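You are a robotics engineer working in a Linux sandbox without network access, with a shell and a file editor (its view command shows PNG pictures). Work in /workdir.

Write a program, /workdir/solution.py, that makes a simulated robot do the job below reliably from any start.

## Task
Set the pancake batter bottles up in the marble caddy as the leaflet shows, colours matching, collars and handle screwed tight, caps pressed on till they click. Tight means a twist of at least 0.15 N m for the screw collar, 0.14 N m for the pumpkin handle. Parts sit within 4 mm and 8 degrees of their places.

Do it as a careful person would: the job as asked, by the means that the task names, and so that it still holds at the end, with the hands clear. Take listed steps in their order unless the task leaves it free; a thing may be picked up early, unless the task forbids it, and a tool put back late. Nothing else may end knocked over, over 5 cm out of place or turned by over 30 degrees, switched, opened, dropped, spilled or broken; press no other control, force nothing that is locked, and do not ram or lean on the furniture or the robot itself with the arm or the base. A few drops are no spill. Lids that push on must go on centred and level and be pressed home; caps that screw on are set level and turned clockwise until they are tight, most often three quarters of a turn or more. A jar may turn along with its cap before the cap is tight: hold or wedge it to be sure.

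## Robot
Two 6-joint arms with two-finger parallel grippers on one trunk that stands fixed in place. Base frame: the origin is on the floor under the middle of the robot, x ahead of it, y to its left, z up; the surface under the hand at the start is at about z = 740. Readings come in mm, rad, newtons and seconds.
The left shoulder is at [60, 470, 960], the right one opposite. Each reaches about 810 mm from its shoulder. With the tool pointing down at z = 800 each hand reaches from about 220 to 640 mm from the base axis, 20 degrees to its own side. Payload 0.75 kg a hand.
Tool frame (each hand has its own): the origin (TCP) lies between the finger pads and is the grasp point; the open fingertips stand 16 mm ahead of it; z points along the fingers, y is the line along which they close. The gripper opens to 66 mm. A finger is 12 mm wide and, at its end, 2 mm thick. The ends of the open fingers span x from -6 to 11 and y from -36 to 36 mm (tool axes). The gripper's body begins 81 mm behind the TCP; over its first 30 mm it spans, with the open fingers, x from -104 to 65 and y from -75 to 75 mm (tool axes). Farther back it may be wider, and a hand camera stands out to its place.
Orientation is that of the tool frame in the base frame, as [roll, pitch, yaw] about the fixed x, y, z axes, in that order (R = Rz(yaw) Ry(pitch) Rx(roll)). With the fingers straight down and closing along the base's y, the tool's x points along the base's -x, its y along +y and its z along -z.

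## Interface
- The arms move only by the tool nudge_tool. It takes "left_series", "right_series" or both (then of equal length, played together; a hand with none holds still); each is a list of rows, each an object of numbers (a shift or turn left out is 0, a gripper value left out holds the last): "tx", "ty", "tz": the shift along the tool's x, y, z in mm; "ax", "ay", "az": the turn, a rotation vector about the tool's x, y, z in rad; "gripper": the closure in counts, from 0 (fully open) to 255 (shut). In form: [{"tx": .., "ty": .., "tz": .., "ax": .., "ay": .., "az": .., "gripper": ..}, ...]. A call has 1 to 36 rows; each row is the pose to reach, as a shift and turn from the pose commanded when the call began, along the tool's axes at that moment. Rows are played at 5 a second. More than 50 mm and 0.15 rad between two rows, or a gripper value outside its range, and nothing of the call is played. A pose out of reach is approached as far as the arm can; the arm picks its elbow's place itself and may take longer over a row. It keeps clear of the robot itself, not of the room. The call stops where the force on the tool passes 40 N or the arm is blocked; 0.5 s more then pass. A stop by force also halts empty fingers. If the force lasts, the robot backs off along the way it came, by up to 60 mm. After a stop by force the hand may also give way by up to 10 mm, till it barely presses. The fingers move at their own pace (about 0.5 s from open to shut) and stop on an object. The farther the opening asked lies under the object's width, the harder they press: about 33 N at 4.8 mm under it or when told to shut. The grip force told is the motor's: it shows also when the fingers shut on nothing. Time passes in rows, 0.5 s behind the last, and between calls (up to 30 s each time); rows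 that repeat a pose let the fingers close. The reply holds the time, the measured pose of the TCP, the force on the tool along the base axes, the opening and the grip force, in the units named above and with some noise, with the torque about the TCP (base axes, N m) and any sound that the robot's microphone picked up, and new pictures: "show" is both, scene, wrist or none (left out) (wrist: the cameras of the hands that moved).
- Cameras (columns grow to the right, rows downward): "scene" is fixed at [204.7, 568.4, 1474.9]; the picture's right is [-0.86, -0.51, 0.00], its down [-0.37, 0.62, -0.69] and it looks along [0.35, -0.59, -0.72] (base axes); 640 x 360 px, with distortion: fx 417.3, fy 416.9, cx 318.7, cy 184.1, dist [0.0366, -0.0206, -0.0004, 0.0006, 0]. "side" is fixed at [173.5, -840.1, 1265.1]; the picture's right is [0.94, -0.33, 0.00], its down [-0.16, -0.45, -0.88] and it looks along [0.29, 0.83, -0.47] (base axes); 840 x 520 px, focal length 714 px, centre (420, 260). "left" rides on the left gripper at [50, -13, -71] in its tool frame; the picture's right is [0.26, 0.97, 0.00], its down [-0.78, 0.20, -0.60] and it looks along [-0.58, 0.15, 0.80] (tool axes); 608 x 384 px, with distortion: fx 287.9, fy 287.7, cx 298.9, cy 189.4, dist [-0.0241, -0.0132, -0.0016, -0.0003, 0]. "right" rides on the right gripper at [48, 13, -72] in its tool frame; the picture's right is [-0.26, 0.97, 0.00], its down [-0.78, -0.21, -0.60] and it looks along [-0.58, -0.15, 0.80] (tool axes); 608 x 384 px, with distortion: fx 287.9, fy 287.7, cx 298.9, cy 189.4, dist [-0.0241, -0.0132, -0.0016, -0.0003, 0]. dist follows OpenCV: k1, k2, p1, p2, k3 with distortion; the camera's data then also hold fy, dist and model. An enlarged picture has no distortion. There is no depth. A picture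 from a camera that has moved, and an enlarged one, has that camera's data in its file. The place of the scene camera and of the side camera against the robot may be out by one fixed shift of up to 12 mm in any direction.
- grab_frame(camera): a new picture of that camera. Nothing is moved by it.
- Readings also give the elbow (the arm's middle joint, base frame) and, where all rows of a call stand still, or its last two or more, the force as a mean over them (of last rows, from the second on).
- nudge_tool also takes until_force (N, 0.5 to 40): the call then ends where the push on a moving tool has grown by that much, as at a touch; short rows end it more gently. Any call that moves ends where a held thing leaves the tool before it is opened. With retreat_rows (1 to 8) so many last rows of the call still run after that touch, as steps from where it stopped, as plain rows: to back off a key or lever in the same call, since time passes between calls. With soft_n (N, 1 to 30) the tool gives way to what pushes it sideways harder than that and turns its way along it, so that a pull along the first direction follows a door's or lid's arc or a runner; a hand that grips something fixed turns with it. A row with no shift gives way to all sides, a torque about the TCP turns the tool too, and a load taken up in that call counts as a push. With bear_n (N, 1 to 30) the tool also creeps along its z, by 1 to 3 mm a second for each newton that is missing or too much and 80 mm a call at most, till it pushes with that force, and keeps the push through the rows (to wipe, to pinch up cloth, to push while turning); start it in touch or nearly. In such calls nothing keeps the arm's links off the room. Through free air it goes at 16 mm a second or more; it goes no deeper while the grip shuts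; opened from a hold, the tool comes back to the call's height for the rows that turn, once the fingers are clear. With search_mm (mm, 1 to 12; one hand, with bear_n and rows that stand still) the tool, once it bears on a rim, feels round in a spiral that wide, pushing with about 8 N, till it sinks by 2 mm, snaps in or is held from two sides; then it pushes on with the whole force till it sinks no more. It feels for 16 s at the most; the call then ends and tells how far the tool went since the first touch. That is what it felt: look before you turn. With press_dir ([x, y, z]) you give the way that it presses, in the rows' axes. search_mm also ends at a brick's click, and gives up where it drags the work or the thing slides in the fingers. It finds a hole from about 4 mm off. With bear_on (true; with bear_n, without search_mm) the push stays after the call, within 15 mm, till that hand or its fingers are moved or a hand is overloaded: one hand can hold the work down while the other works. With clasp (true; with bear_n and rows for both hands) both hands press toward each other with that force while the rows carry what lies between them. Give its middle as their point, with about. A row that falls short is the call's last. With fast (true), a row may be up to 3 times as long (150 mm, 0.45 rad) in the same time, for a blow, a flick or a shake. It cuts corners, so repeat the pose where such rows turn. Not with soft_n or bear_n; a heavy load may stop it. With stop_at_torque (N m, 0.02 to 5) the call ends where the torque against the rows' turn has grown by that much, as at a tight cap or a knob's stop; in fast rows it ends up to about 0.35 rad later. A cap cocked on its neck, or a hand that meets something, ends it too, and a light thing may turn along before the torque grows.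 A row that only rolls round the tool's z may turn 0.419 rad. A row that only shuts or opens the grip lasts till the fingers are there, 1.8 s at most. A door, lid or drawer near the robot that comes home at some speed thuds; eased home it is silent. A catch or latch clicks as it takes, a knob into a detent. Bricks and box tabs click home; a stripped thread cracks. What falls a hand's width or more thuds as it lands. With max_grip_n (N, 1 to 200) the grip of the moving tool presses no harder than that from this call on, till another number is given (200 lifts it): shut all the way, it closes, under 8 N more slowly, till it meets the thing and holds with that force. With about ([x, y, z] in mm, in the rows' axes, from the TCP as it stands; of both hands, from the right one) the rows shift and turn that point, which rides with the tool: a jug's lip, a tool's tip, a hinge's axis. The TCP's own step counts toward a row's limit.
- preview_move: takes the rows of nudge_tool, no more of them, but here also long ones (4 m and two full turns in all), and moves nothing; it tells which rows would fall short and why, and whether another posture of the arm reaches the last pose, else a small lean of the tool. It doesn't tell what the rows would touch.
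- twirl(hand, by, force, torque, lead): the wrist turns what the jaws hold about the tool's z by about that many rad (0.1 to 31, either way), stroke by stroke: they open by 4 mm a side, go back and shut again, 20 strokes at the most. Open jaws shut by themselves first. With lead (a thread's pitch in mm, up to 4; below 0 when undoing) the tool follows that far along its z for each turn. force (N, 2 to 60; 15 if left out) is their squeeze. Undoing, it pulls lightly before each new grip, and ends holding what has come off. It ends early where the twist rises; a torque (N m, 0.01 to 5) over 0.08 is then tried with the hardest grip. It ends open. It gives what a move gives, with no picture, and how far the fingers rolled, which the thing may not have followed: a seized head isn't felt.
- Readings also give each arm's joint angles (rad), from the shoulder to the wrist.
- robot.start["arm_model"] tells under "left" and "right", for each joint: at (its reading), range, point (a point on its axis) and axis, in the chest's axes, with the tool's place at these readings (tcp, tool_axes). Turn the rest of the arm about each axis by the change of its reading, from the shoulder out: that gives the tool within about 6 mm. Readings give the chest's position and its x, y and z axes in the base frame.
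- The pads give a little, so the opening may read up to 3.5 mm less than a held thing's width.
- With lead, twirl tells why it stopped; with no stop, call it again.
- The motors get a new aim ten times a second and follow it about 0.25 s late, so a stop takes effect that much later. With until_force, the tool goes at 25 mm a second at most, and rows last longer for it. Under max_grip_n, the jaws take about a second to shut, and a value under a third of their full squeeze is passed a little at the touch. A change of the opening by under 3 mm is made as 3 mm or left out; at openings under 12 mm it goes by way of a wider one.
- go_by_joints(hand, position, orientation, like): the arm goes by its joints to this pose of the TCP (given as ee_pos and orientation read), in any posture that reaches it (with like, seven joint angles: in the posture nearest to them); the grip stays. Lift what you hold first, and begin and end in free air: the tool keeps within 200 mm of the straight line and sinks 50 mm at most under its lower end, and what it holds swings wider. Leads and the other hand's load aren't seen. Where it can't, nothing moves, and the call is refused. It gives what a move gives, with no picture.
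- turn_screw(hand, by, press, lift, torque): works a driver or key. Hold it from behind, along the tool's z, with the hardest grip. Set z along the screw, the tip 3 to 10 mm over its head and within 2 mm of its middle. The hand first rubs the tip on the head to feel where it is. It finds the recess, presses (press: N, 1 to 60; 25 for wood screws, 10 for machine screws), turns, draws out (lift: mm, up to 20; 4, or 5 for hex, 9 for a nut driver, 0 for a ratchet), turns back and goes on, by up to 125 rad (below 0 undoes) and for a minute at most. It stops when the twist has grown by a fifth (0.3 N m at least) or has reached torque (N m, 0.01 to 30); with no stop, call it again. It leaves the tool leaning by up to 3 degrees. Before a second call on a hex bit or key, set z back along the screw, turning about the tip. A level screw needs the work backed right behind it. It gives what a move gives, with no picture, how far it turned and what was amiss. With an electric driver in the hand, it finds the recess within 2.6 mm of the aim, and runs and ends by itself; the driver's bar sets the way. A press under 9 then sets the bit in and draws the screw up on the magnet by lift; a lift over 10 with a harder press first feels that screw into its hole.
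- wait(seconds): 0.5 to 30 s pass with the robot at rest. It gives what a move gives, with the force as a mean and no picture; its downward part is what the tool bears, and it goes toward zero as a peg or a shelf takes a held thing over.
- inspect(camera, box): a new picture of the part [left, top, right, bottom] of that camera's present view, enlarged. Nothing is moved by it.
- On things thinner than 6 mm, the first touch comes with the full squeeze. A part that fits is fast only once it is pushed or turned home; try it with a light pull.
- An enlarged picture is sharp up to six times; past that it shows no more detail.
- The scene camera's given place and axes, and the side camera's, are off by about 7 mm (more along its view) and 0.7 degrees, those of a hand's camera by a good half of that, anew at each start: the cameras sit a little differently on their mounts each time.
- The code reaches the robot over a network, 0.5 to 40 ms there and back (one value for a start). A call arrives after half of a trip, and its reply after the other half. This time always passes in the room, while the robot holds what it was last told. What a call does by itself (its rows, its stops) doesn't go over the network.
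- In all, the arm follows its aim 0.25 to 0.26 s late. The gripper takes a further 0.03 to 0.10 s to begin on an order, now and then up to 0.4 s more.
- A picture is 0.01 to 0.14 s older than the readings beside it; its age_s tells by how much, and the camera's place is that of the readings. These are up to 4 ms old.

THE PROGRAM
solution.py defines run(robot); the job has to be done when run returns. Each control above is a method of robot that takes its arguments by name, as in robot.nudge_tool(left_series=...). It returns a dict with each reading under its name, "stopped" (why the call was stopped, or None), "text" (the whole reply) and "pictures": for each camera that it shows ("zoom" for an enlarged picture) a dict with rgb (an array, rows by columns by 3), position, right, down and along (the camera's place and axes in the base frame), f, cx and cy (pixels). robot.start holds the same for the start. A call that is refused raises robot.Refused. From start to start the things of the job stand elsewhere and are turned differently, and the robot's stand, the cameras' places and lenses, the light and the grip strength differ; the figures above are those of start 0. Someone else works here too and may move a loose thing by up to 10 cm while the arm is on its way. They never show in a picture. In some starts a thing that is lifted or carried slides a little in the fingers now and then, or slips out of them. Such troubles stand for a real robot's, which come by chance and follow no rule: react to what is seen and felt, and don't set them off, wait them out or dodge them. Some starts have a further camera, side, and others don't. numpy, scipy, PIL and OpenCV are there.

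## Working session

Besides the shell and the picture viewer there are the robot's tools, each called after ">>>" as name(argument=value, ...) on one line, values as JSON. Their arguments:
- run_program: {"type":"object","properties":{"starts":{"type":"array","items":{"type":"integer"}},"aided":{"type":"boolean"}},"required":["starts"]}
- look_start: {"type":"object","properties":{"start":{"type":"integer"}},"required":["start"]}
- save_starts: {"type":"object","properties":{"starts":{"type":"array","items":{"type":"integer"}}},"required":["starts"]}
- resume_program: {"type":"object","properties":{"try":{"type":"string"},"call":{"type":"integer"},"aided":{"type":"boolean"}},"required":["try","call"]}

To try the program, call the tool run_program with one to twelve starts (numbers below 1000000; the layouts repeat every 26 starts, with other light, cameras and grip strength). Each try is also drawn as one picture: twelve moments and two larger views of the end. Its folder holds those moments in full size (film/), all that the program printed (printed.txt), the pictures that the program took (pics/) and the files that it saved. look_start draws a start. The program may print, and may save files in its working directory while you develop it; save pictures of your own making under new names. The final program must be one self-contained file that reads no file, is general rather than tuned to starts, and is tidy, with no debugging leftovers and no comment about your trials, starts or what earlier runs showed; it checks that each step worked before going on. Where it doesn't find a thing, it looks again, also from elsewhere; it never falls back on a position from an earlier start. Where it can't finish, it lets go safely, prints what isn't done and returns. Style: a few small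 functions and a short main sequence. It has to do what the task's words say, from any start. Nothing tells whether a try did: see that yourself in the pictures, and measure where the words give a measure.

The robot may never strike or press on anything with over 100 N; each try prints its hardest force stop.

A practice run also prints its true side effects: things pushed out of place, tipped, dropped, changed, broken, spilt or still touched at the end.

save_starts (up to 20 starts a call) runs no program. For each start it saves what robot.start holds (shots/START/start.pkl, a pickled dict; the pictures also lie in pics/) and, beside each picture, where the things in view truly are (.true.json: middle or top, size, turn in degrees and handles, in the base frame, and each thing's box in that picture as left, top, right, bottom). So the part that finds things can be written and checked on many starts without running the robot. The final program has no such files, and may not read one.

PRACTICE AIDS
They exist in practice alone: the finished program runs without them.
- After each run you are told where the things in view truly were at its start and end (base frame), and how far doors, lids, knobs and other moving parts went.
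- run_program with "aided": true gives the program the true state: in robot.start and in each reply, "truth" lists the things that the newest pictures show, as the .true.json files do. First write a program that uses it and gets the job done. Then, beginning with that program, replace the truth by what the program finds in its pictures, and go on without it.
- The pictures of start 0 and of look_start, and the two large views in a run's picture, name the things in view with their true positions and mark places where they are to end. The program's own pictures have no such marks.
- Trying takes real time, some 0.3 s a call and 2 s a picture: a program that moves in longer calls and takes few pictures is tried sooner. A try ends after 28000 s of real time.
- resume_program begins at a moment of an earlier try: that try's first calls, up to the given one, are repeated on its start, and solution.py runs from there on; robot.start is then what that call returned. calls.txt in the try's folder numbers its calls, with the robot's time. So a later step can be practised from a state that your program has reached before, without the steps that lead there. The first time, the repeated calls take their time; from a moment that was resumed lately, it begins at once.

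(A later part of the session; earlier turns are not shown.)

```bash
cd /workdir; wc -l src/*.py tools/dev.py; cat src/10_geom.py src/20_arm.py
```

```text
   86 src/10_geom.py
  187 src/20_arm.py
  141 src/25_shapes.py
   74 src/30_view.py
   70 src/40_calib.py
  123 src/50_fit.py
  108 src/55_find.py
  122 src/60_plan.py
  152 src/70_cell.py
  311 src/80_steps.py
   80 src/90_main.py
  145 tools/dev.py
 1599 total
"""Sets up the pancake batter set: bottles, nozzles, collars, caps, then the handle.

Lengths are in mm and angles in rad, in the base frame. Poses are 4 x 4 matrices.
"""
import functools
import itertools
import re
from collections import namedtuple

import cv2
import numpy as np
from scipy.ndimage import gaussian_filter, maximum_filter
from scipy.spatial import ConvexHull, cKDTree
from scipy.spatial.transform import Rotation

TABLE = 740.0
UP = np.array([0.0, 0.0, 1.0])
DEG = np.pi / 180


class Failed(Exception):
    """A step did not work."""


# ---------------------------------------------------------------- poses

def dot(a, b):
    return sum(a[..., i] * b[..., i] for i in range(a.shape[-1]))


def unit(v):
    return v / np.sqrt(dot(v, v))[..., None]


def shift(x=0.0, y=0.0, z=0.0):
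    pose = np.eye(4)
    pose[:3, 3] = x, y, z
    return pose


def turn(axis, angle):
    """Turn about the x, y or z axis (0, 1, 2); an array of angles gives an array of poses."""
    pose = np.tile(np.eye(4), np.shape(angle) + (1, 1))
    i, j = (axis + 1) % 3, (axis + 2) % 3
    pose[..., i, i] = pose[..., j, j] = np.cos(angle)
    pose[..., j, i], pose[..., i, j] = np.sin(angle), -np.sin(angle)
    return pose


def as_pose(step):
    """The pose made of a shift and a rotation vector."""
    pose = shift(*step[:3])
    pose[:3, :3] = Rotation.from_rotvec(step[3:]).as_matrix()
    return pose


def as_step(pose):
    return np.r_[pose[:3, 3], Rotation.from_matrix(pose[:3, :3]).as_rotvec()]


def carry(pose, points):
    return points @ np.swapaxes(pose[..., :3, :3], -1, -2) + pose[..., None, :3, 3]


def between(a, b, share):
    return a @ as_pose(as_step(np.linalg.inv(a) @ b) * share)


def pointing(heading, tilt):
    """Fingers down, leaning by tilt toward heading, closing level, the camera underneath."""
    return turn(2, heading) @ turn(1, np.pi - tilt)


def about(point, pose):
    """The motion of a pose, taken about this point."""
    return shift(*point) @ pose @ shift(*-point)


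def lean(pose):
    return np.arccos(np.clip(pose[2, 2], -1, 1))


def spin(pose):
    return np.arctan2(pose[1, 0] - pose[0, 1], pose[0, 0] + pose[1, 1])


# ---------------------------------------------------------------- arms

UPPER_ARM, FOREARM, HAND_LENGTH = np.array([60.0, 0.0, 300.0]), 300.0, 199.7
JOINT_LOW = np.array([-2.9, -1.6, 0.42, -2.8, 0.2, -2.8])
JOINT_HIGH = np.array([2.9, 1.19, 2.85, 2.8, 2.05, 2.8])
STIFFNESS = np.array([43.0, 265.0, 227.0, 10.4, 37.0, 10.4])
LEAD = np.array([0.9, 0.7, 0.8, 0.9, 0.9, 0.9])
WRIST = [3, 4, 5]
ROW_KEYS = ("tx", "ty", "tz", "ax", "ay", "az")
OPEN = 66.0


def links(shoulder, q):
    """Poses of the elbow, the wrist and the tool at the joint angles q."""
    q = np.moveaxis(q, -1, 0)
    elbow = shift(*shoulder) @ turn(2, q[0]) @ turn(1, q[1]) @ shift(*UPPER_ARM)
    wrist = elbow @ turn(1, q[2]) @ shift(z=FOREARM)
    return elbow, wrist, wrist @ turn(2, q[3]) @ turn(1, q[4]) @ turn(2, q[5]) @ shift(z=HAND_LENGTH)


def joints_for(shoulder, tool):
    """Joint angles (elbow up, wrist bent down) of tool poses; NaN where out of reach."""
    reach = tool[..., :3, 3] - HAND_LENGTH * tool[..., :3, 2] - shoulder
    span, upper = np.linalg.norm(reach, axis=-1), np.linalg.norm(UPPER_ARM)
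    waist, slope = np.arctan2(reach[..., 1], reach[..., 0]), np.arccos(reach[..., 2] / span)
    with np.errstate(invalid="ignore"):
        lift = slope - np.arccos((upper ** 2 + span ** 2 - FOREARM ** 2) / (2 * upper * span))
        fore = slope + np.arccos((FOREARM ** 2 + span ** 2 - upper ** 2) / (2 * FOREARM * span))
    lift = lift - np.arctan2(UPPER_ARM[0], UPPER_ARM[2])
    m = turn(1, -fore) @ turn(2, -waist) @ tool
    return np.stack([waist, lift, fore - lift, np.arctan2(m[..., 1, 2], m[..., 0, 2]),
                     np.arccos(np.clip(m[..., 2, 2], -1, 1)), np.arctan2(m[..., 2, 1], -m[..., 2, 0])], -1)


class Arm:
    """One arm. q holds the joint angles as read, aim the commanded ones, zero the encoders' errors."""

    def __init__(self, robot, name):
        self.robot, self.name, self.side = robot, name, 1 if name == "left" else -1
        self.shoulder = np.add(robot.start["chest position"], robot.start["arm_model"][name]["point"][1])
        self.zero, self.mount, self.stand = np.zeros(6), np.eye(4), np.eye(4)
        self.held, self.grasp, self.clicked = None, None, False
        self.read(robot.start)
        self.aim = self.q - self.sag(self.q)
        self.eye = np.linalg.inv(self.forward(self.q)) @ camera_pose(robot.start["pictures"][name])

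    def forward(self, q):
        return self.stand @ links(self.shoulder, q)[2]

    def solve(self, tool):
        """The readings at which the tool truly has this pose."""
        return joints_for(self.shoulder, np.linalg.inv(self.stand) @ tool) - self.zero

    @property
    def tool(self):
        return self.forward(self.q + self.zero)

    @property
    def tip(self):
        """The foot of what is held, else the TCP, in the tool's axes."""
        return self.grasp[:3, 3] if self.held else np.zeros(3)

    def read(self, reply):
        get = lambda key: np.array(reply[f"{self.name}_{key}"], float)
        told = shift(*get("ee_pos"))
        told[:3, :3] = Rotation.from_euler("xyz", get("orientation")).as_matrix()
        coarse = np.delete(get("joint angles"), 2) * [-self.side, 1, 1, -self.side, 1, -self.side]
        step = np.r_[as_step(np.linalg.inv(self.forward(coarse)) @ self.stand @ told), np.zeros(6)]
        weight = 1 / np.repeat([0.1, 0.001, 0.003], [3, 3, 6])
        self.q = coarse + np.linalg.lstsq(np.r_[self.jacobian(coarse), np.eye(6)] * weight[:, None], step * weight)[0]
        self.force, self.torque = get("force"), get("ft_torque")
        self.width, self.squeeze = float(get("grip_width")), float(get("finger_force"))

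    def jacobian(self, q):
        """The tool's motion, in its own axes, for a turn of each joint."""
        moved = np.linalg.inv(self.forward(q)) @ self.forward(q + 1e-5 * np.eye(6))
        return np.array([as_step(m) for m in moved]).T / 1e-5

    def sag(self, q):
        """How far the joints hang off their aim under the arm's weight."""
        elbow, wrist, tool = (np.hypot(*(link[:2, 3] - self.shoulder[:2])) for link in links(self.shoulder, q))
        return np.array([0, 2.6e-5 * (elbow + wrist) + 1.0e-5 * tool, 0.007, 0, 0.004, 0])

    def slack(self, q):
        """How far the joints trail their aim by friction."""
        return np.array([0.004, 0.55 * self.sag(q)[1], 0.008, 0.003, 0.003, 0.005])

    def aims(self, path):
        """The aims that lead the joints along the path in spite of sag and friction."""
        at, lead, aims = self.q, np.zeros(6), []
        for q in path:
            moves = np.abs(q - at) > 0.001
            at, lead = np.where(moves, q, at), np.where(moves, np.sign(q - at), lead)
            aims.append(q - self.sag(q) + LEAD * lead * self.slack(q))
        return aims

    def rows(self, aims, width=None):
        back = np.linalg.inv(self.forward(self.aim))
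        grip = {} if width is None else {"gripper": round(255 * (1 - width / OPEN))}
        return [dict(zip(ROW_KEYS, as_step(back @ self.forward(aim)).tolist()), **grip) for aim in aims]

    def rest_aim(self, travel):
        """After a free move, the readings tell where the aim must lie."""
        centre, slack = self.q - self.sag(self.q), self.slack(self.q)
        lead = np.clip(self.aim - centre, -1.3 * slack, 1.3 * slack)
        self.aim = centre + np.where(np.abs(travel) > 0.01, (lead + np.sign(travel) * slack) / 2, lead)

    def play(self, aims, width=None, **options):
        """Plays the aims as rows, and tells whether a twist stopped them."""
        for i in range(0, len(aims), 36):
            reply = self.robot.nudge_tool(**{self.name + "_series": self.rows(aims[i:i + 36], width)}, **options)
            self.read(reply)
            self.clicked |= bool(re.search("heard.*(snap|click)", reply["text"]))
            self.aim = self.q - self.sag(self.q) if reply["stopped"] else aims[i:i + 36][-1]
            if reply["stopped"]:
                if "stop_at_torque" in options and re.search("torque|twist|N m", reply["stopped"]):
                    return True
                raise Failed(f"the {self.name} arm was stopped: {reply['stopped']}")
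        return False

    def sweep(self, start, goal, mm=40, rad=0.12):
        """Joint angles on the straight way from start to goal, a row apart."""
        fine = self.forward(np.linspace(start, goal, 9))
        steps = np.array([as_step(s) for s in np.linalg.inv(fine[:-1]) @ fine[1:]])
        count = 8 * max(np.linalg.norm(steps[:, :3], axis=1).max() / mm, np.linalg.norm(steps[:, 3:], axis=1).max() / rad,
                        np.abs(goal - start).max() / 1.6)
        return list(np.linspace(start, goal, int(count) + 2)[1:])

    def line(self, start, goal, mm=20):
        """Joint angles that take the tool along a straight line, a row apart."""
        step = as_step(np.linalg.inv(start) @ goal)
        count = int(max(np.linalg.norm(step[:3]) / mm, np.linalg.norm(step[3:]) / 0.1)) + 1
        path = [self.solve(between(start, goal, (i + 1) / count)) for i in range(count)]
        if np.isnan(path).any():
            raise Failed(f"out of the {self.name} arm's reach")
        return path

    def miss(self, goal):
        """The way from the tip to where it is with the tool at the goal."""
        return (goal - self.tool)[:3] @ np.r_[self.tip, 1]

    def slopes(self):
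        """How the tip shifts and turns with each joint."""
        jacobian = self.jacobian(self.q + self.zero)
        return self.tool[:3, :3] @ (jacobian[:3] + np.cross(jacobian[3:].T, self.tip).T), jacobian[3:]

    def shifted(self, move, joints):
        """The turn of these joints alone that shifts the tip by move (x, y and perhaps z) and turns the tool least."""
        step, (shifts, turns) = np.zeros(6), self.slopes()
        step[joints] = np.linalg.lstsq(np.r_[shifts[:len(move)], 5 * turns][:, joints], np.r_[move, 0, 0, 0])[0]
        return step

    def follow(self, path, width=None):
        """Moves through free air, with the fingers first set to the width if one is given."""
        before = path[-2] if len(path) > 1 else self.q
        self.play([self.aim] * (width is not None) + self.aims(path + path[-1:]), width)
        self.rest_aim(path[-1] - before)

    def move(self, goal, width=None, mm=20):
        self.follow(self.line(self.tool, goal, mm), width)

    def settle(self, goal, across=0.5, height=2.0):
        """Brings the tip to where it is with the tool at the goal; the wrist, which sticks least, does the last of it."""
        for tries_left in range(10, 0, -1):
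            miss, twist = self.miss(goal), np.linalg.norm(as_step(np.linalg.inv(self.tool) @ goal)[3:])
            if tries_left > 3 and (np.hypot(*miss[:2]) > 3 or abs(miss[2]) > height or twist > 1.3 * DEG):
                self.move(goal, mm=10)
                if np.linalg.norm(self.force) > 20:
                    raise Failed(f"the {self.name} hand has met something")
            elif np.hypot(*miss[:2]) > across:
                self.follow([self.q + self.shifted(miss[:2], WRIST)])
            else:
                return

    def strain(self, q, force):
        """How far the aim has to lie beyond q for the tool to push down with this force."""
        torque = -force * (self.forward(q)[:3, :3] @ self.jacobian(q)[:3])[2] / 1000
        return torque / STIFFNESS

    def relax(self):
        """Takes the strain off the arm."""
        self.play(list(np.linspace(self.aim, self.q - self.sag(self.q), 3)[1:]))

    def grip(self, width, force=200):
        self.play([self.aim], width, max_grip_n=force)
```

```bash
cd /workdir; cat src/25_shapes.py src/30_view.py
```

```text
# ---------------------------------------------------------------- shapes

TONES = {"purple": (0.3, -1.0, 0.7), "green": (-0.4, 1.0, -0.6), "orange": (0.8, -0.3, -0.5), "dark": (-0.3, -0.3, -0.3)}
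COLOURS = ("purple", "green", "orange")
POCKETS = {"purple": (58.0, 0.0), "green": (-29.0, -50.2), "orange": (-29.0, 50.2)}
DOTS = {"purple": (58.5, 36.8), "green": (-64.6, -35.1), "orange": (-64.6, 35.1)}

# grip: the height on its axis at which a part is gripped; width: its width there; opening: that of the fingers round it;
# past: how far the fingertips reach past its axis; skew: how far the line of closing is turned toward its axis.
# Heights of its foot in the caddy: home in the end, loose when just set on, lip where it can catch, over all beneath it.
# rests: the leans, in degrees, at which it can come to rest on the table.
Part = namedtuple("Part", "grip width opening past home loose lip over rests skew", defaults=[0.0])
PARTS = {"bottle": Part(98.0, 27.0, 47.0, 9.0, 8.0, 8.0, 35.0, 36.0, (0, 90)),
         "nozzle": Part(34.0, 8.0, 28.0, 5.0, 110.0, 110.0, 118.0, 118.0, (0, 104)),
         "collar": Part(15.0, 38.0, 52.0, 7.0, 96.0, 103.0, 112.0, 148.0, (0, 90, 180)),
         "cap": Part(13.0, 16.0, 36.0, 6.5, 136.3, 137.3, 148.0, 148.0, (0, 90)),
         "handle": Part(152.5, 41.0, 54.0, 8.0, 36.0, 40.5, 50.0, 50.0, (85, 95)),
         "caddy": Part(*np.zeros(8), (0,)), "block": Part(*np.zeros(8), (0,))}
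SPARE_GRIPS = {"handle": [*(dict(grip=grip, width=16.0, opening=30.0, past=3 + grip / 40) for grip in range(115, 30, -15)),
                          *(dict(width=39.5, opening=52.0, past=6.0, skew=skew * DEG) for skew in (-35, 35))]}


class Piece:
    """A convex piece of a thing; a flat one is a mark on it. tone names its colour, if it has a telling one."""

    def __init__(self, points, tone=None):
        self.points, self.tone = np.array(points, float), tone
        self.middle = self.points.mean(0)
        self.radius = np.linalg.norm(self.points - self.middle, axis=1).max()
        self.flat = np.ptp(self.points[:, 2]) < 0.01
        self.planes = None if self.flat else np.unique(ConvexHull(self.points).equations.round(4), axis=0)

    def hides(self, eye, points, margin):
        """Which of the points lie behind this piece, grown by the margin; all in its own axes."""
        start = self.planes @ np.r_[eye, 1] - margin
        slope = self.planes[:, :3] @ (points - eye).T + 1e-9
        reach = -start[:, None] / slope
        return np.where(slope < 0, reach, 0).max(0) < np.where(slope > 0, reach, 1).min(0).clip(None, 1)


def turned(*profile, at=(0.0, 0.0), sides=40):
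    """Points of a turned piece from its (radius, height) pairs."""
    angle = np.arange(sides) * 2 * np.pi / sides
    return np.concatenate([np.c_[at[0] + r * np.cos(angle), at[1] + r * np.sin(angle), np.full(sides, z)] for r, z in profile])


def square(half, corner, z, at=(0.0, 0.0)):
    points = turned((corner, z), sides=20) @ turn(2, np.pi / 20)[:3, :3]
    points[:, :2] += np.sign(points[:, :2]) * (half - corner) + at
    return points


def pieces_of(kind, colour):
    if kind == "bottle":
        return [Piece(np.r_[square(21, 5, 0), square(22, 6, 2), square(22, 6, 74), turned((14, 86))], colour),
                Piece(turned((13.5, 86), (13.5, 102))), Piece(turned((8.2, 102), (8.2, 108), (6.2, 110)))]
    if kind == "nozzle":
        return [Piece(turned((13, 0), (13, 2))), Piece(turned((10.5, 2), (10.5, 11), (6, 26))),
                Piece(turned((4, 26), (4, 37), (3, 38)))]
    if kind == "collar":
        return [Piece(turned((19, 0), (19, 18), (18, 20)), colour), Piece(turned((11.2, 20))), Piece(turned((14.5, 0)))]
    if kind == "cap":
        return [Piece(turned((8, 0), (8, 17), (6, 21)), colour)]
    if kind == "handle":
        bulge = [(20.7 * np.cos(a), 152.5 + 17.7 * np.sin(a)) for a in np.linspace(-1.25, 1.25, 9)]
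        return [Piece(turned(*bulge), "orange"), Piece(turned(*((8, z) for z in range(0, 137, 34))), "dark")]
    if kind == "block":
        return [Piece(np.r_[square(32, 5, 0), square(32, 5, 40)], "orange"), Piece(turned((8.5, 40)), "dark")]
    return [Piece(turned((99.6, 0), (99.6, 35), sides=90)), Piece(turned((3.9, 35), (3.9, 48.5), (2.7, 50))),
            *(Piece(square(22.5, 0.1, 33.8, at), "dark") for at in POCKETS.values()),
            *(Piece(turned((6, 35.5), at=at), colour) for colour, at in DOTS.items())]


class Thing:
    """A thing of the set. Its z is its own axis, from the middle of its foot. seat is its pose in the caddy, once there."""

    def __init__(self, kind, colour=None, pose=None):
        self.kind, self.colour, self.pose, self.seat = kind, colour, pose, None
        self.part, self.pieces = PARTS[kind], pieces_of(kind, colour)
        self.score, self.missed_at, self.failed_grasps = 0.0, np.zeros(3), []

    @property
    def points(self):
        return np.concatenate([piece.points for piece in self.pieces])

    @property
    def pivot(self):
        return self.pose[:3, 3] + self.part.grip * self.pose[:3, 2]

    def step(self, step):
        """Shifts the thing, and turns it about the point where it is gripped."""
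        self.pose = about(self.pivot, as_pose(step)) @ self.pose

    def __str__(self):
        return f"{self.colour or ''} {self.kind}".strip()


def joined(first, *rest):
    """One thing made of several that stand on each other."""
    whole = Thing(first.kind, first.colour, first.pose)
    whole.pieces += [Piece(carry(np.linalg.inv(first.pose) @ t.pose, p.points), p.tone) for t in rest for p in t.pieces]
    return whole


def solids_of(things):
    return [(piece, thing.pose) for thing in things for piece in thing.pieces if not piece.flat]


def columns(things):
    """Things as upright columns (x, y, radius, top) that hold them."""
    found = []
    for thing in things:
        for piece, pose in solids_of([thing]):
            low, high, points = piece.points.min(0), piece.points.max(0), carry(pose, piece.points)
            counts = (5, 5, 1) if thing.kind == "block" else (1, 1, 1 + int((high - low)[2] * np.sin(lean(pose)) / 15))
            middles = carry(pose, low + (high - low) * (np.array(list(np.ndindex(counts))) + 0.5) / counts)
            radius = np.linalg.norm(points[:, None, :2] - middles[:, :2], axis=2).min(1).max()
            found += [(*middle[:2], radius, points[:, 2].max()) for middle in middles]
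    return np.reshape(found, (-1, 4))


def clearance(points, blocks):
    """The least gap between each set of points and the columns."""
    gap = np.full(points.shape[:-2], 100.0)
    low, high = points.min(-2), points.max(-2)
    for x, y, radius, top in blocks:
        near = (np.maximum(low[..., :2] - (x, y), (x, y) - high[..., :2]).max(-1) < radius + 40) & (low[..., 2] < top + 40)
        if near.any():
            some = points[near]
            own = np.maximum(np.hypot(some[..., 0] - x, some[..., 1] - y) - radius, some[..., 2] - top)
            gap[near] = np.minimum(gap[near], own.min(-1))
    return gap


FINGER = Piece([(-3, 0, 16), (9, 0, 16), (-3, 2, 16), (9, 2, 16), (31, 0, -50), (31, 22, -50), (-25, 0, -50), (-25, 22, -50)])


def fingers(tool, width):
    return [(FINGER, tool @ np.diag([1, side, 1, 1]) @ shift(y=width / 2)) for side in (1, -1)]


# ---------------------------------------------------------------- pictures

def camera_pose(picture):
    pose = shift(*picture["position"])
    pose[:3, :3] = Rotation.from_matrix(np.c_[picture["right"], picture["down"], picture["along"]]).as_matrix()
    return pose


@functools.lru_cache(40)
def blurred(view, width):
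    return cv2.GaussianBlur(view.rgb.astype(np.float32), (0, 0), width)


class View:
    """A picture from a hand's camera, freed of distortion."""

    def __init__(self, arm, picture, arms):
        self.arm, self.hands = arm, {a: (a.q, a.width) for a in (arm, *arms)}
        self.on_tool = np.linalg.inv(arm.forward(arm.q)) @ arm.stand @ camera_pose(picture)
        self.focal = np.array([picture["f"], picture.get("fy", picture["f"])])
        self.centre = np.array([picture["cx"], picture["cy"]])
        self.rgb, self.drift = picture["rgb"], np.zeros(3)
        self.size = np.array(self.rgb.shape[1::-1])
        if "dist" in picture:
            lens = np.r_[np.c_[np.diag(self.focal), self.centre], [[0, 0, 1]]]
            self.rgb = cv2.undistort(self.rgb, lens, np.array(picture["dist"], float))
        self.place()

    def place(self):
        """Works out where the camera and the fingers were, by the arms' calibration."""
        tools = {arm: arm.forward(q + arm.zero) for arm, (q, _) in self.hands.items()}
        self.fingers = [f for arm, (_, width) in self.hands.items() for f in fingers(tools[arm], width)]
        self.pose = shift(*self.drift) @ tools[self.arm] @ self.arm.mount @ self.on_tool
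        self.inverse, self.eye = np.linalg.inv(self.pose), self.pose[:3, 3]
        return self.pose

    def project(self, points):
        seen = carry(self.inverse, points)
        return seen[..., :2] / np.maximum(seen[..., 2:], 1.0) * self.focal + self.centre

    def rays(self, pixels):
        """Directions of pixels in the camera's axes."""
        return unit(np.c_[(pixels - self.centre) / self.focal, np.ones(len(pixels))])

    def scale(self, point):
        """Pixels to a millimetre at this point."""
        return self.focal[0] / np.linalg.norm(point - self.eye)

    def blurred(self, width):
        return blurred(self, np.exp(round(3 * np.log(width)) / 3))

    def clear(self, things=()):
        """A mask of what the hand's own fingers and these things leave free."""
        mask = np.ones(self.rgb.shape[:2], np.uint8)
        for margin, solids in ((9, self.fingers[:2]), (3, solids_of(things))):
            for piece, pose in solids:
                cv2.fillConvexPoly(mask, cv2.convexHull(self.project(carry(pose, piece.points)).astype(np.int32)), 0)
            mask = cv2.erode(mask, np.ones((2 * margin + 1,) * 2))
        return mask

    def shows(self, points, solids=()):
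        """Which points are in the picture, and behind no finger and none of the solids."""
        seen = (np.abs(self.project(points) - self.size / 2) < self.size / 2 - 5).all(-1)
        ways = unit(points - self.eye)
        for margin, group in ((1.5, self.fingers), (-0.15, solids)):
            for piece, pose in group:
                middle = pose[:3, :3] @ piece.middle + pose[:3, 3] - self.eye
                near = seen & (middle @ middle - (ways @ middle) ** 2 < (piece.radius + 3) ** 2)
                if near.any():
                    own = carry(np.linalg.inv(pose), np.r_[[self.eye], points[near]])
                    seen[near] = ~piece.hides(own[0], own[1:], margin)
        return seen
```

```bash
cd /workdir; cat src/40_calib.py src/50_fit.py src/55_find.py
```

```text
# ---------------------------------------------------------------- calibration

def features(view):
    grey = cv2.cvtColor(view.rgb, cv2.COLOR_RGB2GRAY)
    keys, words = cv2.SIFT_create(1200, contrastThreshold=0.02).detectAndCompute(grey, view.clear())
    if len(keys) < 20:
        return None
    return view.rays(np.array([key.pt for key in keys]) - 0.25), np.sqrt(words / words.sum(1, keepdims=True))


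def matches(first, second):
    """The rays in which two views see the same spots."""
    likeness = first[1] @ second[1].T
    best, gap = likeness.argmax(1), 1 - np.partition(likeness, -2, axis=1)[:, -2:]
    sure = (gap[:, 1] < 0.6 * gap[:, 0]) & (likeness.argmax(0)[best] == np.arange(len(best)))
    return np.stack([first[0][sure], second[0][best[sure]]], 1)


class Sightings:
    """Spots that two views have in common, as pairs of rays."""

    def __init__(self, views):
        found = [(i, spots) for i, spots in enumerate(map(features, views)) if spots]
        pairs = [((i, j), matches(a, b)) for (i, a), (j, b) in itertools.combinations(found, 2)]
        pairs = [(pair, rays) for pair, rays in pairs if len(rays) >= 12]
        if len(pairs) < len(views):
            raise Failed("the pictures have too little in common")
        self.views, self.rays = views, np.concatenate([rays for _, rays in pairs])
        self.index = np.concatenate([np.tile(pair, (len(rays), 1)) for pair, rays in pairs])

    def lines(self):
        poses = np.array([view.place() for view in self.views])[self.index]
        return poses[..., :3, 3], np.einsum("nvij,nvj->nvi", poses[..., :3, :3], self.rays)

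    def misses(self):
        """By how many pixels the two rays of each spot miss each other."""
        places, ways = self.lines()
        normals = np.cross(unit(places[:, :1] - places[:, 1:]), ways)
        return np.einsum("ni,ni->n", normals[:, 0], ways[:, 1]) / np.linalg.norm(normals, axis=(1, 2)) * self.views[0].focal[0]

    def points(self):
        """Where the rays meet, for the spots that were seen from well apart and have neighbours."""
        places, ways = self.lines()
        normal = np.cross(ways[:, 0], ways[:, 1])
        far = np.einsum("ni,ni->n", np.cross(places[:, 1] - places[:, 0], ways[:, 1]), normal) / (normal ** 2).sum(1)
        good = (np.abs(self.misses()) < 0.5) & (np.linalg.norm(normal, axis=1) > 0.25) & (far > 120)
        points = (places[:, 0] + far[:, None] * ways[:, 0])[good]
        points = points[np.unique(points // 6, axis=0, return_index=True)[1]]
        return points[cKDTree(points).query_ball_point(points, 20, return_length=True) >= 5]


def calibrate(arms, sightings):
    """Finds the encoders' and the camera mounts' errors that make the views agree."""
    spread = np.tile(np.repeat([0.02, 0.05, 3.0, 0.008], 3), 2)

    def misses(x):
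        for arm, errors in zip(arms, (x * spread).reshape(2, 12)):
            arm.zero, arm.mount = errors[:6], as_pose(errors[6:])
        return sightings.misses()

    x = np.zeros(24)
    for scale in np.geomspace(20, 0.3, 24):
        miss = misses(x)
        slope = np.array([misses(x + 1e-3 * e) - miss for e in np.eye(24)]) / 1e-3
        weight = 0.1 / (scale ** 2 + miss ** 2)
        x = x - np.linalg.solve(slope * weight @ slope.T + np.eye(24), slope @ (weight * miss) + x)
    if np.median(np.abs(misses(x))) > 1:
        raise Failed("the cameras can't be brought to agree")


# ---------------------------------------------------------------- fitting shapes to pictures

LEAST_SCORE = 0.25


def outline(thing, view, others=(), spacing=1.5):
    """The thing's edges as the view would show them: points, their outward normals in the picture, and tones."""
    found, solids = [], solids_of([thing, *others])
    for piece in thing.pieces:
        corners = carry(thing.pose, piece.points)
        pixels = view.project(corners)
        ring = cv2.convexHull(pixels.astype(np.float32), returnPoints=False)[:, 0]
        corners, sides = corners[np.r_[ring, ring[0]]], np.diff(pixels[np.r_[ring, ring[0]]], axis=0)
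        way = np.r_[0, np.cumsum(np.linalg.norm(sides, axis=1) + 1e-6)]
        stops = np.arange(0.1, way[-1], max(spacing * view.scale(corners[0]), way[-1] / 100, 2))
        points = np.stack([np.interp(stops, way, c) for c in corners.T], 1)
        normals = unit(sides[np.searchsorted(way, stops) - 1] + 1e-9) @ [[0, -1], [1, 0]]
        outward = piece.flat * (1 if piece.middle[2] > 1 else -1)
        found.append(np.c_[points, normals, np.tile((*TONES.get(piece.tone, (0, 0, 0)), outward), (len(stops), 1))])
    found = np.concatenate(found)
    lifted = found[:, :3] + 2 * found[:, 8:] * thing.pose[:3, 2]
    return np.split(found[view.shows(lifted, solids), :8], [3, 5], axis=1)


def contrast(picture, pixels, normals, tones):
    """How clearly an edge with these normals, and this tone inside it, runs through the pixels."""
    def rise(way):
        inner, outer = (np.add(pixels, side * way, dtype=np.float32) for side in (-0.7, 0.7))
        return cv2.remap(picture, inner, None, cv2.INTER_LINEAR) - cv2.remap(picture, outer, None, cv2.INTER_LINEAR)

    across, along, tones = rise(normals), rise(normals @ [[0, 1], [-1, 0]]), tones.astype(np.float32)
    return np.where(tones.any(-1), dot(across, tones) - 0.5 * np.abs(dot(along, tones)),
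                    (np.sqrt(dot(across, across)) - np.sqrt(dot(along, along))) / 1.7)


def slopes(thing, view, points):
    """How the points' pixels move with each of the six steps of the thing's pose."""
    axes = np.eye(3)[:, None]
    moves = np.concatenate([axes + 0 * points, np.cross(axes, points - thing.pivot)])
    return np.moveaxis(view.project(points + 1e-3 * moves) - view.project(points), 0, -1) / 1e-3


def agreement(thing, views, others=(), steps=np.zeros((1, 6)), blur=0.5):
    """How much of the thing's outline the views bear out, for each small step of its pose."""
    total, count = np.zeros(len(steps)), 15
    for view in views:
        points, normals, tones = outline(thing, view, others, 3.0)
        if len(points) > 3:
            width = max(blur * view.scale(points[0]), 0.8)
            pixels = view.project(points) + (slopes(thing, view, points) @ steps.T).transpose(2, 0, 1)
            total += np.tanh(contrast(view.blurred(width), pixels, normals, tones) * width / 6).sum(1)
            count += len(points)
    return total / count


def search(thing, views, doubt, others=()):
    """Tries many poses within the doubt, ever more finely, and keeps the one that agrees best."""
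    draws = np.random.default_rng(0).normal(size=(4, 1000, 6))
    draws[:, 0] = 0
    for draw, share in zip(draws, (1.0, 0.6, 0.3, 0.15)):
        steps = draw * share * doubt
        scores = agreement(thing, views, others, steps, max(0.3 * share * max(doubt[:3]), 0.4))
        thing.step(steps[np.argmax(scores - 0.005 * (draw ** 2).sum(1))])


def edges_near(view, pixels, normals, tones, near):
    """How far along its normal each pixel lies from an edge, and how clear that edge is."""
    scan, width = np.linspace(-2.5, 2.5, 21) * near, max(near / 3, 0.8)
    edge = contrast(view.blurred(width), pixels + scan[:, None, None] * normals, normals, tones) * width
    peak = (edge[1:-1] > edge[:-2]) & (edge[1:-1] >= edge[2:])
    clear = peak * np.tanh(edge[1:-1].clip(0) / 10) * np.exp(-0.5 * (scan[1:-1, None] / near) ** 2)
    best, each = clear.argmax(0), np.arange(len(pixels))
    low, top, high = (edge[best + i, each] for i in range(3))
    fine = np.clip((high - low) / np.maximum(4 * top - 2 * low - 2 * high, 1e-6), -1, 1)
    return scan[best + 1] + (scan[1] - scan[0]) * fine, clear[best, each]


def refine(thing, views, doubt, others=()):
    """Moves the thing's outline onto the edges nearby."""
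    moved, prior = np.zeros(6), np.maximum(doubt, 1e-5) ** -2.0
    for reach in (1.2, 0.8, 0.5, 0.35, 0.3):
        normal, pull = np.diag(prior), -moved * prior
        for view in views:
            points, normals, tones = outline(thing, view, others)
            if len(points) > 3:
                scale = view.scale(points[0])
                miss, clear = edges_near(view, view.project(points), normals, tones, max(reach * scale, 0.8))
                rows = np.einsum("ni,nij->nj", normals, slopes(thing, view, points))
                weight = clear / (1 + (0.4 * scale) ** 2)
                normal, pull = normal + rows.T * weight @ rows, pull + rows.T @ (weight * miss)
        step = np.linalg.solve(normal, pull)
        moved += step
        thing.step(step)


def fit(thing, views, doubt, others=()):
    """Fits the thing's pose to the views; doubt holds how far it may be off in each of the six steps."""
    search(thing, views, np.array(doubt), others)
    refine(thing, views, np.array(doubt), others)
    return agreement(thing, views, others)[0]


def swing(thing, views, axis, others):
    """Turns a held thing about the line of closing, as it may have swung in the fingers, to agree best with the views."""
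    draws = np.random.default_rng(0).normal(size=(60, 6)) * (2, 2, 2, 0.01, 0.01, 0.01)
    tried, pose, pivot = [], thing.pose, thing.pivot
    for angle in np.arange(-40, 41, 1.5) * DEG:
        thing.pose = about(pivot, as_pose(np.r_[0, 0, 0, angle * axis])) @ pose
        tried.append((agreement(thing, views, others, draws, 1.0).max() - 0.1 * abs(angle), thing.pose))
    thing.pose = max(tried, key=lambda pair: pair[0])[1]


def register(view, landmark, others):
    """Shifts the view's camera so that it shows the landmark where it is known to be, if it shows enough of it."""
    known = landmark.pose
    if len(outline(landmark, view, others, 3.0)[0]) < 30:
        return
    if fit(landmark, [view], (2, 2, 1.5, 0, 0, 0), others) < LEAST_SCORE:
        raise Failed(f"the {landmark} is not where it was")
    view.drift = (known - landmark.pose)[:3, 3]
    view.place()


# ---------------------------------------------------------------- finding things

HUES = {"purple": (0.5, 0.86), "green": (-0.45, -0.89), "orange": (0.6, -0.8)}
CELL, SURE_SCORE = 4.0, 0.38
GRID = np.stack(np.meshgrid(np.arange(180, 900, CELL), np.arange(-680, 680, CELL), indexing="ij"), -1)
LAYERS = np.array([10.0, 22.0, 35.0, 55.0, 75.0, 95.0])


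def marks(view, known):
    """For each pixel: whether it has each of the colours, whether there are edges about it, whether it shows the room."""
    picture, clear = np.log(view.blurred(1.0) + 8), view.clear(known)
    chroma = picture[..., ::2] - picture[..., 1:2]
    chroma -= np.median(chroma[clear > 0], axis=0)
    least = np.maximum(0.9 * np.linalg.norm(chroma, axis=2), 0.3)
    span = cv2.morphologyEx(picture.mean(2), cv2.MORPH_GRADIENT, np.ones((5, 5)))
    busy = cv2.GaussianBlur(np.minimum(span / 0.25, 1), (0, 0), 2)
    return [(mark * clear).astype(np.float32) for mark in (*(chroma @ hue > least for hue in HUES.values()), busy, 1)]


def votes(views, known):
    """For each colour and for edges: the share of the views that show it at each place of each layer over the table."""
    total = np.zeros((5, len(LAYERS), *GRID.shape[:2]))
    for view in views:
        found = marks(view, known)
        for i, height in enumerate(LAYERS):
            points = np.dstack([GRID, np.full(GRID.shape[:2], TABLE + height)])
            pixels = view.project(points).astype(np.float32)
            weight = 200 / np.linalg.norm(points - view.eye, axis=2)
            total[:, i] += [weight * cv2.remap(mark, pixels, None, cv2.INTER_LINEAR) for mark in found]
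    return dict(zip((*HUES, "busy"), total[:4] / (total[4] + 0.3)))


def likely_spots(thing, shares, blocks):
    """The free places that look most like the thing in colour and size."""
    if thing.kind == "caddy":
        far = np.hypot(*np.mgrid[-32:33, -32:33]) * CELL
        ring = np.exp(-((far - 99) / 5) ** 2) - 0.85 * np.exp(-((far - 116) / 5) ** 2)
        score = cv2.filter2D(shares["busy"][2], -1, ring)
    elif thing.kind == "nozzle":
        share = shares["busy"][:2].mean(0)
        score = gaussian_filter(share, 3) - gaussian_filter(share, 8)
    else:
        size = np.ptp(thing.pieces[0].points[:, 0]) / CELL
        share = shares[thing.pieces[0].tone][:1 if thing.kind in ("collar", "cap") else 2].mean(0)
        score = gaussian_filter(share ** 2, size / 4) - gaussian_filter(share ** 2, size / 1.5)
    peaks = (score == maximum_filter(score, 7)) & (score > 0)
    spots = GRID[peaks][np.argsort(-score[peaks])]
    free = clearance(np.c_[spots, np.full(len(spots), TABLE)][:, None], blocks) > 0
    return spots[free][:12]


def resting_poses(thing, spot, tilts, step):
    """The ways in which the thing may rest on the table at these leans, with its main piece over the spot."""
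    for tilt in tilts:
        tipped = turn(1, tilt * DEG) @ shift(z=-thing.pieces[0].middle[2])
        period = 360 if tilt % 180 or thing.kind == "caddy" else 90 if thing.kind in ("bottle", "block") else 1
        for heading in range(0, period, step):
            yield shift(*spot, TABLE - carry(tipped, thing.points)[:, 2].min()) @ turn(2, heading * DEG) @ tipped


def resting_doubt(thing, across, up):
    """How far the pose of a resting thing may be off."""
    round_ = np.sin(lean(thing.pose)) < 0.3 and thing.kind not in ("bottle", "caddy", "block")
    tilt = 0.01 * across if thing.kind == "handle" else 0
    return across, across, up, tilt, tilt, 0 if round_ else across * min(1 / np.ptp(thing.points) * 3, 0.04)


def best_views(views, point, count):
    """The views that show the point largest."""
    return sorted((v for v in views if v.shows(point[None])[0]), key=lambda v: -v.scale(point))[:count]


def try_spot(thing, spot, views, others):
    """The two likeliest ways in which the thing rests at the spot, each with how well the views bear it out."""
    draws, near, tried = np.random.default_rng(0).normal(size=(200, 6)), best_views(views, np.r_[spot, TABLE + 20], 6), []
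    for thing.pose in resting_poses(thing, spot, thing.part.rests, 10 if thing.kind in ("caddy", "handle") else 20):
        steps = draws * resting_doubt(thing, 4, 2)
        scores = agreement(thing, near, (), steps, 2.0)
        thing.step(steps[scores.argmax()])
        tried.append((scores.max() + 0.1 * (lean(thing.pose) < 0.3), thing.pose))
    for _, thing.pose in sorted(tried, key=lambda pair: -pair[0])[:2]:
        score = fit(thing, best_views(views, thing.pivot + 20 * UP, 12), resting_doubt(thing, 3, 2), others)
        score -= 0.1 * (np.linalg.norm(thing.pose[:3, 3] - thing.missed_at) < 15)
        yield score * (clearance(carry(thing.pose, thing.pieces[0].middle[None]), columns(others)) > 0), thing.pose


def find(thing, views, shares, others):
    """Puts the thing where the views bear it out best, if they do so anywhere."""
    found = [(0.0, shift())]
    for spot in likely_spots(thing, shares, columns(others)):
        found += try_spot(thing, spot, views, others)
        if max(score for score, _ in found) > {"nozzle": 0.45, "collar": 0.85}.get(thing.kind, 0.65):
            break
    thing.score, pose = max(found, key=lambda pair: pair[0] + 0.04 * pair[1][2, 2])
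    thing.pose = pose if thing.score > SURE_SCORE else None


def clutter(shares, points, things):
    """Columns for all else on the table: what is coloured, and what has a pattern, like the leaflet."""
    coloured = np.cumprod(sum(shares[colour] for colour in HUES) > 0.6, axis=0).sum(0)
    points = np.r_[points, np.c_[GRID[coloured > 0], TABLE + 10 + LAYERS[coloured[coloured > 0] - 1]]]
    inside = ((points[:, :2] > GRID[10, 0]) & (points[:, :2] < GRID[-1, -1])).all(1) & (points[:, 2] > TABLE + 15)
    points = points[inside & (clearance(points[:, None], columns(things) + (0, 0, 10, 10)) > 0)]
    points = points[np.argsort(-points[:, 2])]
    points = points[np.unique(points[:, :2] // 12, axis=0, return_index=True)[1]]
    return np.c_[points[:, :2], np.full(len(points), 12), points[:, 2] + 5]
```

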